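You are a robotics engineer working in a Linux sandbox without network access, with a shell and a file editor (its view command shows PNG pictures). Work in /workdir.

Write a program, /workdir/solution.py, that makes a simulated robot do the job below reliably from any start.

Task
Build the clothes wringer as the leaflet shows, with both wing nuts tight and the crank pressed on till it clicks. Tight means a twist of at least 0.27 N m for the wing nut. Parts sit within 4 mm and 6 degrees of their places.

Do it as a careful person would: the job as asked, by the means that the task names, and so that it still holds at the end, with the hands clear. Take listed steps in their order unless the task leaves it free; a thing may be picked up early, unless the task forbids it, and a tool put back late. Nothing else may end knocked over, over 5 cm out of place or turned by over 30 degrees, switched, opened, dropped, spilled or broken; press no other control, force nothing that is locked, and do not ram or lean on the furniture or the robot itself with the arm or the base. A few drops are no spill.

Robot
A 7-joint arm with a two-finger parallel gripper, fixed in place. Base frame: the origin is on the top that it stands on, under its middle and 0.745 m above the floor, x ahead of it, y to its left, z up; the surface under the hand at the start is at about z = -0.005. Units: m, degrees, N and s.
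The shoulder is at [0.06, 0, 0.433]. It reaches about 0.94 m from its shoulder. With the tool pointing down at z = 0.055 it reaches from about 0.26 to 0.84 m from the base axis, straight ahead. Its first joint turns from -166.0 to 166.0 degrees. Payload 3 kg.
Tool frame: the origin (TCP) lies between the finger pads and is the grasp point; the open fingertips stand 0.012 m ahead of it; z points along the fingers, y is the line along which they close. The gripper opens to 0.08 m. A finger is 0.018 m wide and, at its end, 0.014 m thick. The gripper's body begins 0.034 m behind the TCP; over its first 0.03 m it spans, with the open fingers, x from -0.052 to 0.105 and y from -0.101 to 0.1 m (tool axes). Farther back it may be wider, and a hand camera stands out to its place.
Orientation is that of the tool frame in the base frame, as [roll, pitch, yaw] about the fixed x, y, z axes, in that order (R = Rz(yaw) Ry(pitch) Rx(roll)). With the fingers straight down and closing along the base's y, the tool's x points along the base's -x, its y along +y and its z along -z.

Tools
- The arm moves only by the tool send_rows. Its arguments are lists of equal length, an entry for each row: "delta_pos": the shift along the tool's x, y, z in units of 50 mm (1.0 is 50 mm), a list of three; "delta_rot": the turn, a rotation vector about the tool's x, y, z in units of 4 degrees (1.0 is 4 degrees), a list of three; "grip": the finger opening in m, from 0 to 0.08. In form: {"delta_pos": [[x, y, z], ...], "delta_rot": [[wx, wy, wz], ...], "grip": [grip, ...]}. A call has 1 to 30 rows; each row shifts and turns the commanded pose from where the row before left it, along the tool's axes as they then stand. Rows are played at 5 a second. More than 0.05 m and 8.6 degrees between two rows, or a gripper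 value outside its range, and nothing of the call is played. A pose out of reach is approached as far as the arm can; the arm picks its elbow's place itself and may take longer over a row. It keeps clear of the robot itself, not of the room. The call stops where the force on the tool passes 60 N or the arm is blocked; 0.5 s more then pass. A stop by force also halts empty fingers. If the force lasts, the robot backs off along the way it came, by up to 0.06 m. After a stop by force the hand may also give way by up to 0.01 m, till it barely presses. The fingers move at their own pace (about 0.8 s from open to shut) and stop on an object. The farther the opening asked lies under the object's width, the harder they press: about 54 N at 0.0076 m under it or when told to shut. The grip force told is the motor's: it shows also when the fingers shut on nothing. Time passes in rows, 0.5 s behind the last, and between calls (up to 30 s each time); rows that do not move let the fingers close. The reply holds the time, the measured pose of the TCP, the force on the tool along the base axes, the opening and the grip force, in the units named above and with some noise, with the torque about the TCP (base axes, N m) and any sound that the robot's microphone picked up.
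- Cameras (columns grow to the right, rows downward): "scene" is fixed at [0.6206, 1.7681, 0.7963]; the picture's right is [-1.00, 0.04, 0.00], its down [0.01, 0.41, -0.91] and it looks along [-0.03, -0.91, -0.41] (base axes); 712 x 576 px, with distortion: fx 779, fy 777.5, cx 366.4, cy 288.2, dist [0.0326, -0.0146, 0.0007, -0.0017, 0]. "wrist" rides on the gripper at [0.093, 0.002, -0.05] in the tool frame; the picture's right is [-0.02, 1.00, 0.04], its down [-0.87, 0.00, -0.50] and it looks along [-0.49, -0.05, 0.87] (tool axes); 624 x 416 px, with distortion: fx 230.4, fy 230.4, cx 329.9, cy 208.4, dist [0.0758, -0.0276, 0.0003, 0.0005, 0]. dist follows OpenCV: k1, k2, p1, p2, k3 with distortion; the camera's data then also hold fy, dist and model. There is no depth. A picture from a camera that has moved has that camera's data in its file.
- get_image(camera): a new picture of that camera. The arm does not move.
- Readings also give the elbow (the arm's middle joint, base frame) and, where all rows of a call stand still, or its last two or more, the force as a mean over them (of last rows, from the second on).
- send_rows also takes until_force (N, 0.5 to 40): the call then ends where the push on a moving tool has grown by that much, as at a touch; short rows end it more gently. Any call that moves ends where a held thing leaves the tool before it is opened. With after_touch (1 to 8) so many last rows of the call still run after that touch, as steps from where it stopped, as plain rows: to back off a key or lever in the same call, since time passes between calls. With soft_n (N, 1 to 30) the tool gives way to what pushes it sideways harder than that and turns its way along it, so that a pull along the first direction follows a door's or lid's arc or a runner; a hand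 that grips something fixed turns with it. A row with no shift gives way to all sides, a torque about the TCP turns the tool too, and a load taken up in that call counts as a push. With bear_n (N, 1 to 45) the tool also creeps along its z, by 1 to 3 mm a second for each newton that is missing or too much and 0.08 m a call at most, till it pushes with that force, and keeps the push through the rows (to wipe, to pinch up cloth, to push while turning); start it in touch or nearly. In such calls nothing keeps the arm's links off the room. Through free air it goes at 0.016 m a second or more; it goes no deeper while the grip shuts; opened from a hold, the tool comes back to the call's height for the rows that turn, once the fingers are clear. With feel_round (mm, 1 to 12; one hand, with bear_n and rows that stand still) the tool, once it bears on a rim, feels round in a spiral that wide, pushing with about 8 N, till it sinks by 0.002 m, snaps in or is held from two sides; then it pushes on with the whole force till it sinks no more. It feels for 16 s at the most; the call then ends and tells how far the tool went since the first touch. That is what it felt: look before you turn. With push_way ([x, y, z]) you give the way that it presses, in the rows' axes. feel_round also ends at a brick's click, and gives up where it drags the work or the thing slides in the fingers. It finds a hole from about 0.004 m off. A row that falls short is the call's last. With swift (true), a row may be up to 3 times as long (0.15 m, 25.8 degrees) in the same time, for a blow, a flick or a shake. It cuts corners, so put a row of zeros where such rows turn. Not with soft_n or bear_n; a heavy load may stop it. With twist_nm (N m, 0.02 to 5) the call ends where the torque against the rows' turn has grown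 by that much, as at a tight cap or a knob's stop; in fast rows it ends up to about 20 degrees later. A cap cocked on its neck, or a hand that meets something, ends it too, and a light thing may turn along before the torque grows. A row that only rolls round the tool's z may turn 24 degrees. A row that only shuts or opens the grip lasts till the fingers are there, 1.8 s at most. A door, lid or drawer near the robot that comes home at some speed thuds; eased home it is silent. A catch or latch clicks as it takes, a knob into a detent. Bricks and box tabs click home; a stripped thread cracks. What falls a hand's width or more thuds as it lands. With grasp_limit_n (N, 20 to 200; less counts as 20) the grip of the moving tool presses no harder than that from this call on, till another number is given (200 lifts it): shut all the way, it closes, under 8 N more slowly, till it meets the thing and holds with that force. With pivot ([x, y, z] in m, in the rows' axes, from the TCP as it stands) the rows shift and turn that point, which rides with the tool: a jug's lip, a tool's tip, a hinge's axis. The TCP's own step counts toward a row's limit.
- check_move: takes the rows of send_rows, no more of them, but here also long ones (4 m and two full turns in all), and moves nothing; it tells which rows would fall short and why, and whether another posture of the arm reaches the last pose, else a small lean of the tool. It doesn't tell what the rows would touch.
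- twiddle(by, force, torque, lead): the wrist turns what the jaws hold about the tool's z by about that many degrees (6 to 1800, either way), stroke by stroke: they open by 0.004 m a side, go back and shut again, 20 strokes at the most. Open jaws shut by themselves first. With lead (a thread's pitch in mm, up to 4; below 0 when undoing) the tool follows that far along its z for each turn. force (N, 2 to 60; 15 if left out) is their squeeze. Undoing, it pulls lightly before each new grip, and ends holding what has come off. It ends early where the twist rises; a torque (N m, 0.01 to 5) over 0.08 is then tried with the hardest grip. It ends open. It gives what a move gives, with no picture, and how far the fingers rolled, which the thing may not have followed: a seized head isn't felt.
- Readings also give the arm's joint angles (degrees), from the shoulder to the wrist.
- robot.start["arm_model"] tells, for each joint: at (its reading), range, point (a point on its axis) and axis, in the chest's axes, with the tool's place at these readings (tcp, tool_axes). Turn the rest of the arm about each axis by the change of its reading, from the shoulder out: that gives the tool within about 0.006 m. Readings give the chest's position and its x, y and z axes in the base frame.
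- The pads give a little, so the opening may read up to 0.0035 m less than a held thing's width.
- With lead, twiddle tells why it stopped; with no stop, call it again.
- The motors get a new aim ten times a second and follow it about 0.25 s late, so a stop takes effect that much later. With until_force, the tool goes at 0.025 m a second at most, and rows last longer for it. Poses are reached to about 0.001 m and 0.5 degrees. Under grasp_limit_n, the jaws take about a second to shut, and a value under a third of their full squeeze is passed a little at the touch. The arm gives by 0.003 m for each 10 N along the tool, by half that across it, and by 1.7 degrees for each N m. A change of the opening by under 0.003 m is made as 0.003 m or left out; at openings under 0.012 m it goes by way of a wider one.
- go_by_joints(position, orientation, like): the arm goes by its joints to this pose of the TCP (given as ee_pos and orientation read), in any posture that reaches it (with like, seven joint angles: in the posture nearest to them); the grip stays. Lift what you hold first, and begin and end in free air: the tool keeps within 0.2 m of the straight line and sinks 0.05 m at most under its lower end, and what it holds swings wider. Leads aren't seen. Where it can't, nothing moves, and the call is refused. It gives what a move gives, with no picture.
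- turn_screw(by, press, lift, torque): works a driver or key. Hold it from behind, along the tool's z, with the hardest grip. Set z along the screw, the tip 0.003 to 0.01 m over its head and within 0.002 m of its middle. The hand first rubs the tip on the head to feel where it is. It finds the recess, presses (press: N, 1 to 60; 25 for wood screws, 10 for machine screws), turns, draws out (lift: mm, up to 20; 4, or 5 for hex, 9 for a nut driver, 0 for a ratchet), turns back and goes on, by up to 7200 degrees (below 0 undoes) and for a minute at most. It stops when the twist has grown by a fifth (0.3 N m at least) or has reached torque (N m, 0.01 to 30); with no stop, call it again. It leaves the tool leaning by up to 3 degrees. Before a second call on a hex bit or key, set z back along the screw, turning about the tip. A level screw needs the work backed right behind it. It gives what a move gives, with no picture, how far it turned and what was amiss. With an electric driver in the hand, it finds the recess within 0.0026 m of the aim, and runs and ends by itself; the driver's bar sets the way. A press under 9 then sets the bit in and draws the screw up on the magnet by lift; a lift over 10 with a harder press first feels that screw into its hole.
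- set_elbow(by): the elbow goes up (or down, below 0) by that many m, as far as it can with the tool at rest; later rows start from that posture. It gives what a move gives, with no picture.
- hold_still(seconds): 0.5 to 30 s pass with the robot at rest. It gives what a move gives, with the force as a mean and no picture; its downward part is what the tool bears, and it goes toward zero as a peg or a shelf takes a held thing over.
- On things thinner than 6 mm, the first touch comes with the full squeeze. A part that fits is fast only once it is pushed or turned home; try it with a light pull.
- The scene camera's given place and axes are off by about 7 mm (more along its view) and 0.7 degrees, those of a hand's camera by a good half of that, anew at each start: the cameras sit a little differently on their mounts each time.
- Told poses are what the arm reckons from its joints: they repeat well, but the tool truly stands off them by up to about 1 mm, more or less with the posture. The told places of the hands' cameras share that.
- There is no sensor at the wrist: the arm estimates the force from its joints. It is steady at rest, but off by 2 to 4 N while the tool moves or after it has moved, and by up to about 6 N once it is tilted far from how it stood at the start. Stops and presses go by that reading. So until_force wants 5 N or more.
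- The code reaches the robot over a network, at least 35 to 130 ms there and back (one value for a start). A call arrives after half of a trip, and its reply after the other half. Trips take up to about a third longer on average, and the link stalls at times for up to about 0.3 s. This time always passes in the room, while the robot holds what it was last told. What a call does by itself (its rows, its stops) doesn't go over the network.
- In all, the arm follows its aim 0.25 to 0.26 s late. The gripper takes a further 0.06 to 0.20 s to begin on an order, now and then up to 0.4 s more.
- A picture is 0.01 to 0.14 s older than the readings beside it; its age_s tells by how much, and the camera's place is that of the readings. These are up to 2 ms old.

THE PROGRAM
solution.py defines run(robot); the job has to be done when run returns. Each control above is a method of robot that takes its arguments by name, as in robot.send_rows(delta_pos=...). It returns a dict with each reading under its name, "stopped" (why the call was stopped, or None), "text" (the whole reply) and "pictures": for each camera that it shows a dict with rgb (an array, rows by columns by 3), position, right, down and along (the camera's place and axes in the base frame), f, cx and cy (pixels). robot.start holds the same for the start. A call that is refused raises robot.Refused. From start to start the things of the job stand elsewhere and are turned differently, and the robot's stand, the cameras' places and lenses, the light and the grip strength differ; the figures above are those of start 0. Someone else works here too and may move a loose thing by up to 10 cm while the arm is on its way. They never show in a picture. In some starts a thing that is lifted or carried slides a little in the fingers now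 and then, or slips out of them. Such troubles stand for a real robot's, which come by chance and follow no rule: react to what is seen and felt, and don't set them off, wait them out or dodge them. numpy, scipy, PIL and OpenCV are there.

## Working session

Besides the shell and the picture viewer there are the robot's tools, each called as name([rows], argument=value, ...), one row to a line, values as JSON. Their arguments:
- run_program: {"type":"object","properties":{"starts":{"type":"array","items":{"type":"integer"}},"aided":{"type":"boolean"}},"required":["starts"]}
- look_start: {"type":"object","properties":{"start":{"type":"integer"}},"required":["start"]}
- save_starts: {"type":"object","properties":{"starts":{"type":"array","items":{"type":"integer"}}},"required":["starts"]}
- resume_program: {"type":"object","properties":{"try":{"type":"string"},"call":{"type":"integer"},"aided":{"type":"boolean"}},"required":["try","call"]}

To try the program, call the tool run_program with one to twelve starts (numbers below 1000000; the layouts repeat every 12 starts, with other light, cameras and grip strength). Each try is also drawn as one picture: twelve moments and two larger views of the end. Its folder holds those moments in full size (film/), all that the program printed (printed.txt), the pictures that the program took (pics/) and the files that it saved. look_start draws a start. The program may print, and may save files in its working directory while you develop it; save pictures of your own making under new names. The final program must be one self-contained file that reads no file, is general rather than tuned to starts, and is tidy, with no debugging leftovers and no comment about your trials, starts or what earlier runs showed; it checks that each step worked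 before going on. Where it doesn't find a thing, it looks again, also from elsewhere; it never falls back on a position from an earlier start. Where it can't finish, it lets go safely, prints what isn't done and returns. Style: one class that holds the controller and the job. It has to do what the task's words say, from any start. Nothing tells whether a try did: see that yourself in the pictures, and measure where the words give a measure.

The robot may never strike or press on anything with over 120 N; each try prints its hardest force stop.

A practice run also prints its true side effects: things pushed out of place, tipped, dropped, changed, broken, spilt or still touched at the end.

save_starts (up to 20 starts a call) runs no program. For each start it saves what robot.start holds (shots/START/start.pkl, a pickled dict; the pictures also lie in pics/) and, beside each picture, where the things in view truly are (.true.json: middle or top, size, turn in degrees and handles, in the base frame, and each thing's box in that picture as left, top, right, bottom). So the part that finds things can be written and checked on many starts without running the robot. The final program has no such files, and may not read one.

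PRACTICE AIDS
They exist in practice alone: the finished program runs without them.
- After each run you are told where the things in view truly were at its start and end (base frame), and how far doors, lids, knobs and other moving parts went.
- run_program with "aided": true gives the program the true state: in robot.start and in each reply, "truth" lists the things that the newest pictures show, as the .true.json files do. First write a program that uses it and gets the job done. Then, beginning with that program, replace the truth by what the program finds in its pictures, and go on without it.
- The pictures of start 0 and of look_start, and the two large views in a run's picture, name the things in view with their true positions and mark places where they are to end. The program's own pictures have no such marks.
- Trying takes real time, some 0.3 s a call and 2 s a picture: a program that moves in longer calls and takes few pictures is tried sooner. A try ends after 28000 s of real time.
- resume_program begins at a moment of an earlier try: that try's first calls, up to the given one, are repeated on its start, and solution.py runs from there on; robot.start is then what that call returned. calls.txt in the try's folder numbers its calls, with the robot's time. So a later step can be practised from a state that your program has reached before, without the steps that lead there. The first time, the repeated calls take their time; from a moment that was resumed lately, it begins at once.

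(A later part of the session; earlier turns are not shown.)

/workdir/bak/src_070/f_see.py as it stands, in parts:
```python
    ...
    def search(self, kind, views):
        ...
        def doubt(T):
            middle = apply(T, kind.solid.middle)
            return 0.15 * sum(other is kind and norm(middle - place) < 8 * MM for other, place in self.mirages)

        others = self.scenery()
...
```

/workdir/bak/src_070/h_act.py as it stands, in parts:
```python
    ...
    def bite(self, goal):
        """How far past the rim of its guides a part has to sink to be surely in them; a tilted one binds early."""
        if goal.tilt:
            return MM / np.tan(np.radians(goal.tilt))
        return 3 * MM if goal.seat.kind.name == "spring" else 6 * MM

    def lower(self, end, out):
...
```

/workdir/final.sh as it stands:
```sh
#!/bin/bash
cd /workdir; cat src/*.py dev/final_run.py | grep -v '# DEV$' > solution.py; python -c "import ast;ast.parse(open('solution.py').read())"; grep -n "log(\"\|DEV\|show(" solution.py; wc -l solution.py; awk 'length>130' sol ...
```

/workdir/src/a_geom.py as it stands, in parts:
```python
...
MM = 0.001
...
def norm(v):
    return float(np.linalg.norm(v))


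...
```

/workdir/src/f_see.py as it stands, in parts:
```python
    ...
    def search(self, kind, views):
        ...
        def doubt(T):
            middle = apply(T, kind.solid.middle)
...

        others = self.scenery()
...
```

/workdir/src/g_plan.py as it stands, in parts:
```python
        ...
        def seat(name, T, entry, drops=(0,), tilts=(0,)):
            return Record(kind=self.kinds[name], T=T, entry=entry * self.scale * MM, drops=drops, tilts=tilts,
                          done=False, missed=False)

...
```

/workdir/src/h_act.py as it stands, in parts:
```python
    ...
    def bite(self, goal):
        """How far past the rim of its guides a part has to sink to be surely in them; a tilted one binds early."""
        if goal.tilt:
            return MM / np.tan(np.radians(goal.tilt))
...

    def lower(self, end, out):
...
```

```bash
cd /workdir && awk '/plan crank/{f=1} f' runs/075_start448/log.txt | cut -c1-200 | head -70
```

```text
plan crank moves 2 cost 15.2 at [ 161.9 -116.3   -0.5] up [0. 0. 1.] l16 h269 > l20 h303 drop 0 w17 G[38.4 -1.1 55.7] 
travel [ 199.4 -177.8  120.9] [184, 150] False
  play 13  at [ 198.8 -177.6  121.8] err [ 0.3 -0.6  0.9] 0.36 [-2.3, -0.3, 0.8] open 0.0294 q [72.0, 42.0, -16.0, 108.0, 20.0, 33.0, -12.0] 
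  shot 118 call 672 real 3005 cpu 148 sim 1342.4
travel [ 200.  -117.9   97.8] [122, 99] False
  play 6  at [ 199.6 -117.9   98.5] err [ 0.3 -0.2  0.7] 0.14 [-1.4, 0.5, 0.4] open 0.0294 q [74.0, 44.0, -18.0, 107.0, 18.0, 48.0, -10.0] 
  shot 119 call 674 real 3007 cpu 148 sim 1344.5
inspect crank 0.71 (0.47, 0.88, 0.18) moved [0.1 0.6 0.5] 1.1 TRUE[-0.6 -0.1  0.7] tilt 0
  play 2  at [ 200.8 -117.9   86.6] err [ 0.4 -0.3  0.7] 0.31 [-1.5, 1.2, 1.3] open 0.0294 q [73.0, 45.0, -17.0, 107.0, 18.0, 47.0, -10.0] 
  play 11 {'until_force': 9} at [ 201.2 -116.9   57.7] err [-0.5 -0.9 -0.1] 0.28 [-1.9, 1.0, 0.1] open 0.0294 q [72.0, 49.0, -16.0, 106.0, 19.0, 44.0, -10.0] 
  play 2 {'until_force': 9} at [ 200.2 -118.8   55.9] err [ 0.5 -0.5  0.3] 0.26 [-1.2, 0.7, 0.1] open 0.0294 q [72.0, 49.0, -16.0, 105.0, 19.0, 44.0, -10.0] 
  play 2 {'grasp_limit_n': 200} at [ 200.3 -118.7   55.9] err [ 0.4 -0.5  0.3] 0.26 [-1.7, 1.1, 0.2] open 0.0176 q [72.0, 49.0, -16.0, 105.0, 19.0, 44.0, -10.0] 
took crank width 17.3 17.6 [0.7 0.5 0.6] 55.2
  play 6  at [ 200.6 -118.3   80.7] err [-0.1 -0.7  0.1] 0.26 [-1.3, 0.7, -0.3] open 0.0176 q [73.0, 46.0, -17.0, 107.0, 18.0, 46.0, -10.0] 
travel [310.4 -94.7  62.5] [110, 110] False
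  play 13  at [311.2 -93.7  68.1] err [-0.2 -0.4  0.7] 0.31 [-0.8, -0.1, 1.5] open 0.0176 q [92.0, 46.0, -20.0, 112.0, -1.0, 36.0, -12.0] 
  play 3 {'until_force': 10} at [310.5 -94.5  62. ] err [-0.4 -0.5  0. ] 0.2 [-2.0, 0.1, 0.8] open 0.0176 q [92.0, 47.0, -20.0, 112.0, -1.0, 36.0, -11.0] 
  shot 120 call 682 real 3025 cpu 148 sim 1357.3
hold crank 0.2 [0. 0. 0.] [ 0.1  0.1 -0.1] [0.58, 0.58] TRUE[-1.1  0.5  1.1] tilt 12 TRUE[-1.   0.5  1. ] tilt 12
  play 8 {'until_force': 7} at [310.4 -95.4  49. ] err [0.  0.  1.5] 0.53 [-0.2, 0.5, 1.2] open 0.0176 q [91.0, 49.0, -20.0, 111.0, -1.0, 35.0, -11.0] 
  play 2  at [310.6 -95.6  48.1] err [0.  0.3 0.6] 0.27 [0.0, 1.2, 0.0] open 0.0237 q [91.0, 50.0, -19.0, 110.0, -1.0, 36.0, -11.0] 
  play 11  at [317.6 -89.3  91.5] err [-0.1 -0.6  0.6] 0.25 [-1.4, 0.1, -0.1] open 0.0237 q [92.0, 43.0, -20.0, 114.0, -2.0, 38.0, -10.0] 
plan crank moves 1 cost 8.2 at [ 268.9 -121.     1.5] up [-0.2  0.   1. ] l12 h35 > l66 h0 drop 0 w20 G[-1.2  0.  15.2] 
travel [319.8 -85.7 115.2] [92, 116] False
  play 17  at [320.  -84.9 115.5] err [-0.6 -0.6  0.3] 0.22 [-1.0, -0.5, 1.5] open 0.0317 q [59.0, 34.0, 9.0, 125.0, -13.0, 22.0, -102.0] 
  shot 121 call 687 real 3038 cpu 148 sim 1368.1
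travel [ 270.4 -119.8   92.2] [116, 93] False
  play 3  at [ 270.5 -119.4   92.9] err [-0.2 -0.3  0.7] 0.14 [-0.6, -0.3, 0.6] open 0.0317 q [43.0, 42.0, 18.0, 114.0, -4.0, 31.0, -120.0] 
  shot 122 call 689 real 3040 cpu 148 sim 1369.5
inspect crank 0.82 (0.6, 0.92, 0.05) moved [1.8 0.1 0.3] 0.3 TRUE[-2.5 -0.6  1. ] tilt 12
  play 2  at [ 269.6 -121.    80.5] err [-0.6  0.1  0.3] 0.35 [-0.9, 0.4, 0.9] open 0.0317 q [43.0, 44.0, 18.0, 113.0, -4.0, 30.0, -120.0] 
  play 19 {'until_force': 9} at [ 267.9 -120.7   20.4] err [ 0.2 -0.8  0.7] 0.17 [-1.2, -0.4, -0.2] open 0.0317 q [44.0, 53.0, 16.0, 109.0, -6.0, 27.0, -120.0] 
  play 2 {'until_force': 9} at [ 269.1 -121.5   17. ] err [ 0.5 -0.4  0.7] 0.28 [-0.2, 0.2, 1.2] open 0.0317 q [45.0, 54.0, 16.0, 108.0, -7.0, 27.0, -119.0] 
  play 2 {'grasp_limit_n': 200} at [ 269.1 -121.5   17. ] err [ 0.5 -0.4  0.7] 0.28 [0.0, 0.3, 1.2] open 0.0198 q [44.0, 54.0, 16.0, 108.0, -7.0, 27.0, -119.0] 
took crank width 20.1 19.8 [-0.2  0.4  0.1] 55.4
  play 6  at [ 269.2 -121.6   41.8] err [ 0.5 -0.2  0.5] 0.28 [-0.2, 0.0, -1.1] open 0.0198 q [44.0, 50.0, 17.0, 110.0, -6.0, 28.0, -119.0] 
travel [173.8  -0.   61.9] [109, 110] False
  play 21  at [173.2   1.   67.1] err [-0.1 -1.2  0.1] 0.32 [-1.4, -0.5, -0.4] open 0.0198 q [102.0, 52.0, -28.0, 123.0, -48.0, 53.0, -22.0] 
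  play 3 {'until_force': 10} at [173.5  -0.3  62. ] err [ 0.4 -1.   0.1] 0.43 [-1.5, -1.2, -0.3] open 0.0198 q [102.0, 53.0, -27.0, 122.0, -48.0, 54.0, -22.0] 
  shot 123 call 697 real 3062 cpu 149 sim 1385.8
hold crank 0.5 [-0.1  0.   0.4] [ 0.  -0.5 -0. ] [0.38, 0.42] TRUE[-0.4 -1.5  2.7] tilt 91 TRUE[-0.6 -1.5  2.7] tilt 91
  play 3  at [167.5  -0.1  62.1] err [-0.1 -0.5  0.2] 0.25 [-1.6, -1.0, -2.3] open 0.0198 q [102.0, 53.0, -28.0, 123.0, -49.0, 52.0, -22.0] 
  play 3  at [163.    0.3  61.9] err [-0.4 -0.7  0.2] 0.3 [-2.1, -2.0, -1.0] open 0.0198 q [102.0, 53.0, -28.0, 123.0, -49.0, 53.0, -22.0] 
  play 11 {'until_force': 7} at [156.   -0.4  62.6] err [-14.    9.2   0.9] 0.68 [-2.1, -1.7, -1.5] open 0.0198 q [101.0, 53.0, -28.0, 123.0, -50.0, 52.0, -21.0] stopped in row 6: the force on the too
  play 9 {'until_force': 9} at [156.   -0.4  62.4] err [-13.6   9.9   0.5] 0.33 [-2.7, -2.2, -0.7] open 0.0198 q [101.0, 53.0, -28.0, 123.0, -50.0, 52.0, -22.0] stopped in row 4: the force on the tool
left 15.8 of 19.7 [0. 0. 0.] TRUE[ 0.4 -0.9  3.4] tilt 90
  shot 124 call 702 real 3081 cpu 149 sim 1391.8
hold crank 0.5 [-0.1 -0.   0.4] [ 0.1 -0.6 -0.1] [0.37, 0.41] TRUE[ 0.  -1.2  3.4] tilt 90 TRUE[-0.1 -1.2  3.4] tilt 90
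  play 3  at [162.4  -0.8  61.9] err [ 0.6  0.1 -0.5] 0.0 [-0.6, -1.9, -0.8] open 0.0198 q [101.0, 53.0, -28.0, 123.0, -49.0, 52.0, -22.0] 
  play 2  at [163.5  -0.7  63.5] err [0.  0.5 0.1] 0.47 [-0.6, -0.7, -0.5] open 0.0198 q [101.0, 53.0, -27.0, 123.0, -49.0, 53.0, -21.0] 
  play 12 {'until_force': 7} at [155.9  -0.3  63.3] err [-14.    9.7   0.5] 0.95 [-2.5, -1.2, -0.1] open 0.0198 q [101.0, 53.0, -28.0, 123.0, -50.0, 52.0, -21.0] stopped in row 6: the force on the too
  play 9 {'until_force': 9} at [155.9  -0.5  63. ] err [-13.9   9.3   0.1] 0.5 [-2.3, -0.7, -0.1] open 0.0198 q [101.0, 53.0, -28.0, 123.0, -50.0, 52.0, -21.0] stopped in row 4: the force on the tool 
left 15.8 of 19.7 [-0.  -0.7  1. ] TRUE[ 0.1 -0.9  2.8] tilt 91
  play 3  at [163.5   0.3  63.7] err [-1.  -0.2  0.7] 0.04 [-0.6, -2.1, -1.9] open 0.0198 q [101.0, 52.0, -27.0, 123.0, -50.0, 53.0, -21.0] 
  play 2  at [162.2  -1.4  61.3] err [-0.4 -0.4  0.2] 0.52 [-1.0, -0.7, -0.4] open 0.0198 q [100.0, 53.0, -27.0, 123.0, -49.0, 53.0, -22.0] 
  play 11 {'until_force': 7} at [155.8  -1.   60.9] err [-14.2   8.9  -0.7] 0.85 [-2.9, -0.2, 0.2] open 0.0198 q [100.0, 53.0, -27.0, 123.0, -50.0, 52.0, -22.0] stopped in row 6: the force on the tool
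  play 9 {'until_force': 9} at [155.8  -2.2  61.8] err [-13.2  10.3   0. ] 0.37 [-1.8, -0.2, 0.5] open 0.0198 q [100.0, 53.0, -27.0, 123.0, -50.0, 52.0, -22.0] stopped in row 4: the force on the tool 
left 15.7 of 19.7 [ 0.  -1.2 -0.1] TRUE[-0.3 -1.9  2.8] tilt 90
  play 3  at [162.4  -1.6  61.4] err [ 0.  -0.8 -0.4] 0.1 [-0.9, -0.5, -0.5] open 0.0198 q [100.0, 52.0, -27.0, 123.0, -50.0, 53.0, -22.0] 
  play 2  at [163.   -0.6  61.2] err [-0.1 -0.6  0. ] 0.46 [0.2, -1.3, -0.5] open 0.0198 q [101.0, 53.0, -27.0, 123.0, -50.0, 53.0, -21.0] 
  play 11 {'until_force': 7} at [155.8  -0.7  60.5] err [-13.7   9.   -0.3] 0.96 [-2.1, 0.4, 1.0] open 0.0198 q [100.0, 53.0, -27.0, 123.0, -51.0, 52.0, -21.0] stopped in row 5: the force on the tool 
  play 9 {'until_force': 9} at [155.8  -0.7  60.5] err [-13.6   9.6  -0.3] 0.33 [-1.5, -0.2, -0.7] open 0.0198 q [100.0, 53.0, -27.0, 123.0, -51.0, 52.0, -21.0] stopped in row 4: the force on the tool
left 15.6 of 19.7 [ 0.  -0.5 -1.1] TRUE[ 0.1 -1.2  2.4] tilt 90
  play 3  at [162.7  -0.5  60.6] err [ 0.  -0.2  0.1] 0.1 [0.0, -0.8, -1.2] open 0.0198 q [100.0, 53.0, -27.0, 123.0, -50.0, 53.0, -21.0] 
  play 2  at [162.9   0.3  60.7] err [ 0.2  0.1 -0.1] 0.37 [-1.2, -0.1, 1.3] open 0.0198 q [100.0, 52.0, -26.0, 123.0, -50.0, 53.0, -21.0] 
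  play 11 {'until_force': 7} at [155.9   0.9  61. ] err [-13.7   9.5   0. ] 0.65 [-1.6, -1.0, 0.0] open 0.0198 q [100.0, 52.0, -27.0, 123.0, -51.0, 52.0, -21.0] stopped in row 6: the force on the tool
  play 9 {'until_force': 9} at [155.9   0.9  61. ] err [-13.9   9.4   0.1] 0.15 [-0.9, -0.5, 0.1] open 0.0198 q [100.0, 52.0, -27.0, 123.0, -51.0, 52.0, -21.0] stopped in row 4: the force on the tool 
left 15.8 of 19.7 [ 0.   0.7 -1. ] TRUE[-0.  -1.   2.9] tilt 90
  play 3  at [161.9   1.   60.7] err [ 0.7 -0.6 -0.3] 0.0 [-1.8, -1.1, 0.2] open 0.0198 q [100.0, 52.0, -26.0, 123.0, -50.0, 53.0, -21.0] 
  play 2  at [163.4   1.2  62.5] err [ 0.2 -0.3  0.2] 0.15 [-2.6, -0.9, -0.6] open 0.0198 q [100.0, 52.0, -26.0, 123.0, -50.0, 53.0, -21.0] 
```

```bash
cd /workdir && for d in runs/0[4-7]*_start*; do [ -f $d/log.txt ] && awk -v d=$d '/^plan /{f=($2=="crank")} f&&/^left .* of/{ if ($2>2.0 && $2<14.5) print d, $0}' $d/log.txt; done | cut -c1-160 | head -20
python - <<'E'
import re
p='/workdir/src/f_see.py'; s=open(p).read()
old="""            return 0.15 * sum(other is kind and norm(middle - place) < 8 * MM for other, place in self.mirages)
"""
new="""            misled = sum(other is kind and norm(middle - place) < 8 * MM for other, place in self.mirages)
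            return misled * (0.15 if kind.hunts < 3 else 0.05)
"""
print(old in s, new in s)
if old in s: open(p,'w').write(s.replace(old,new))
p='/workdir/src/h_act.py'; s=open(p).read()
old="""        return 3 * MM if goal.seat.kind.name == "spring" else 6 * MM
"""
new="""        return {"spring": 3, "crank": 12}.get(goal.seat.kind.name, 6) * MM
"""
print(old in s, new in s)
if old in s: open(p,'w').write(s.replace(old,new))
E
sed -n 300,360p src/f_see.py; grep -n "bite(" src/*.py
```

```text
runs/052_start317 left 13.4 of 18.7 [0. 0. 0.] TRUE[0.1 0.5 2.4] tilt 92
runs/056_start323 left 13.6 of 18.8 [0. 0. 0.] TRUE[ 0.6 -0.5 -0.1] tilt 91
runs/056_start332 left 12.5 of 18.7 [0. 0. 0.] TRUE[-1.2 -0.5  1. ] tilt 91
runs/075_start448 left 12.9 of 19.7 [ 0.  -1.2 -0.1] TRUE[-2.5 -0.4 14.3] tilt 90
True False
True False

    def confirm(self, part, T, views):
        """Notes how a part lies that should be at T, by close pictures of it; tells whether they show it."""
        kind, others = part.kind, self.scenery(part)
        score, found = self.refit(part, T, views)
        log("inspect", kind.name, round(score, 2), self.terms, "moved", (found - T)[:3, 3] / MM, round(turn_between(T, found), 1), true_error(self, kind, found))  # DEV
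        if score < 0.7:
            wider = self.fit_at(kind, apply(T, kind.solid.middle), views, others)
            if wider[0] > (0.85 * score if part.felt else score + 0.08):
                log("wider", round(wider[0], 2))  # DEV
                score, found = wider
        show(self, views, kind, found)  # DEV
        least = SEEN if part.felt or part.confirmed else self.enough(kind)
        if score < least or support(kind.solid, found, views[-1:], others + self.ground) < SEEN / 2:
            self.lose(part)
            return False
        part.T, part.confirmed = found, True
        return True

    def examine(self, part):
        """Makes sure how a loose part lies, by close looks from several sides."""
        self.grip, middle = 0.08, apply(part.T, part.kind.solid.middle)
        views = self.look_round(middle, 150 if part.kind.large else 80, 3) + self.look_into_frame(middle)
        log("EXAMINE", part.kind.name, len(views))  # DEV
        if len(views) > 1:
            self.confirm(part, part.T, views)

    def hunt(self, kind=None):
        """Looks for lost parts round where they last were.

        Given the kind that is needed next, it also looks all over the table: while none of that kind is known, and
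        once for any other missing part, which the hand might otherwise run into.
        """
        def seek(views):
            self.review(views)
            for other in self.kinds.values():
                if any(p.kind is other and p.T is None for p in self.parts):
                    self.search(other, views)
                    log("SEEK", other.name, len(views), [(round(f[0], 2), apply(inverse(self.site), f[1][:3, 3]) / MM) for f in self.found[:3]])  # DEV

        for part in self.parts:
            if part.T is None and part.near is not None:
                self.grip = 0.08
                place, part.near, part.sought = np.r_[part.near[:2], self.floors[1]], None, False
                seek(self.look_round(place, 200 if part.kind.large else 125) + self.look_into_frame(place))
        missing = [part for part in self.parts if kind and part.T is None
                   and (not part.sought or part.kind is kind and not self.loose(kind))]
        for part in missing:
            part.sought = True
        for name in {part.kind.name for part in missing}:
            self.kinds[name].hunts += 1
        if missing:
            self.grip = 0.08
            aside = 35 * turn(EZ, 130 * sum(other.hunts for other in self.kinds.values()))[:2, 0]
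            seek(self.look_from([(x + aside[0], y + aside[1], *rest) for x, y, *rest in SURVEY]))

    def loose(self, kind):
        """The parts of a kind that have been seen and are not fitted yet."""
        return [part for part in self.parts if part.kind is kind and not part.seat and part.T is not None]
src/h_act.py:125:    def bite(self, goal):
src/h_act.py:153:            inside = left < max(2.5 * MM, depth - self.bite(goal))
```

```bash
cd /workdir && for d in runs/052_start317 runs/056_start323 runs/056_start332; do echo == $d; awk '/^plan /{f=($2=="crank")} f&&/^(left|press|hold|plan|seen|NOT)/' $d/log.txt | cut -c1-110 | tail -14; done; ./final.sh && cp solution.py bak/solution_076.py && rm -rf bak/src_076 && cp -r src bak/src_076 && python -m pyflakes solution.py 2>/dev/null | head; tail -20 solution.py
```

```text
== runs/052_start317
plan crank moves 2 cost 20.8 at [  95.3 -104.9    8.7] up [-0.  1.  0.] l48 h292 > l43 h86 drop 0 w16 G[36.4  
hold crank 0.4 [ 0.2 -0.2 -0.2] [0.  0.3 0.2] [0.51, 0.53] TRUE[-0.8  0.  -0.8] tilt 12 TRUE[-0.6 -0.  -0.7] t
plan crank moves 1 cost 10.2 at [ 298.9 -121.4    1.4] up [-0.2  0.   1. ] l12 h172 > l66 h360 drop 0 w19 G[-1
hold crank 0.5 [ 0.1 -0.2 -0.3] [ 0.1  0.5 -0.2] [0.27, 0.3] TRUE[-0.6 -0.4  2.3] tilt 92 TRUE[-0.5 -0.4  2.3]
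left 13.4 of 18.7 [0. 0. 0.] TRUE[0.1 0.5 2.4] tilt 92
hold crank 0.4 [ 0.1 -0.1 -0.3] [ 0.   0.5 -0.1] [0.26, 0.27] TRUE[-0.3  0.1  2.2] tilt 92 TRUE[-0.2  0.1  2.2
left -0.5 of 18.7 [-0.  -0.9  0.7] TRUE[-0.5  0.2  1.9] tilt 93
press False -1.169 2.9546
press False -2.0252 3.0892
press True -2.0869 4.2742
seen crank 1 [0.38, 0.39, 0.26] [ 0.1 -0.2  0.4] 3.8 merit 0.51 seat TRUE[-0.6  0.6  0.5] tilt 90
== runs/056_start323
plan crank moves 3 cost 29.1 at [ 161.4 -252.6   -0.2] up [-0.1  1.   0.3] l6 h282 > l15 h95 drop 0 w17 G[36.6
hold crank 0.4 [ 0.  -0.1  0.3] [0.2 0.5 0. ] [0.42, 0.42] TRUE[0.7 0.8 0.8] tilt 90 TRUE[0.7 0.8 0.9] tilt 90
plan crank moves 2 cost 18.4 at [256.5  -9.6   9. ] up [0. 1. 0.] l48 h275 > l43 h99 drop 0 w17 G[36.6  6.4 56
hold crank 0.8 [-0.1 -0.5 -0.5] [ 0.6  0.3 -0.3] [0.51, 0.53] TRUE[ 0.9 -0.6 -1.1] tilt 12 TRUE[ 1.  -0.6 -0.9
plan crank moves 1 cost 9.4 at [ 300.4 -116.6    1.5] up [-0.2  0.   1. ] l12 h185 > l66 h0 drop 0 w19 G[-1.2 
hold crank 0.3 [ 0.1 -0.1 -0.2] [-0.   0.3 -0.3] [0.32, 0.37] TRUE[0.5 0.5 0.7] tilt 90 TRUE[0.6 0.6 0.7] tilt
left 13.6 of 18.8 [0. 0. 0.] TRUE[ 0.6 -0.5 -0.1] tilt 91
hold crank 0.2 [ 0.1  0.1 -0.2] [-0.1  0.3 -0. ] [0.31, 0.38] TRUE[ 0.9  0.1 -0.3] tilt 91 TRUE[ 0.9  0.2 -0.3
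left -0.2 of 18.8 [-0.  -0.7  1. ] TRUE[-0.2 -0.4  0.4] tilt 90
press False -1.0152 -0.0742
press True -1.1561 1.0964
seen crank 1 [0.41, 0.41, 0.25] [-1.  -0.   0.1] 1.2 merit 0.55 seat TRUE[1.5 0.4 0.2] tilt 90
== runs/056_start332
plan crank moves 2 cost 15.7 at [ 153.7 -107.6    0.1] up [-0.  0.  1.] l16 h270 > l20 h289 drop 0 w16 G[36.4 
hold crank 0.4 [0.1 0.2 0.2] [-0.2 -0.2  0.2] [0.53, 0.55] TRUE[-0.5  0.   0.4] tilt 12 TRUE[-0.5  0.2  0.2] t
plan crank moves 1 cost 8.7 at [ 253.  -145.8    1.4] up [-0.2  0.   1. ] l12 h20 > l66 h360 drop 0 w19 G[-1.2
hold crank 0.6 [ 0.  -0.2 -0.3] [ 0.   0.3 -0.6] [0.41, 0.4] TRUE[-0.4 -0.6  0.8] tilt 90 TRUE[-0.3 -0.5  0.8]
left 12.5 of 18.7 [0. 0. 0.] TRUE[-1.2 -0.5  1. ] tilt 91
press False 7.7268 0.9598
press False 3.9365 3.24
press False 2.3235 3.4956
press False 1.1071 2.6377
press False -0.1734 2.0614
press False -0.837 3.214
press False -1.8304 2.8962
press True -1.8434 4.6761
seen crank 1 [0.42, 0.42, 0.26] [-1.7  1.1  0.3] 1.0 merit 0.28 seat TRUE[ 0.6 -0.9 -0.2] tilt 90
2211 solution.py
0
        """Prints how far the job has come, and whether the arm has met anything on the way."""
        if knock := self.reply.get("hardest press of base, trunk or arm so far"):
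            print("The arm has touched something; its hardest press was", knock)
        left = [seat.kind.name for seat in self.steps if not seat.done]
        if not self.steps:
            print("Not done: the wringer's frame wasn't found, so nothing is fitted.")
        elif left:
            print("Not done: still to be fitted are", ", ".join(left))
        else:
            print("The wringer is built: both wing nuts are tight and the crank has clicked on.")


def run(robot):
    builder = WringerBuilder(robot)
    for stage in (builder.build, builder.withdraw):
        try:
            stage()
        except Exception as error:
            print(f"Stopped by {error!r}")
    builder.report()
```

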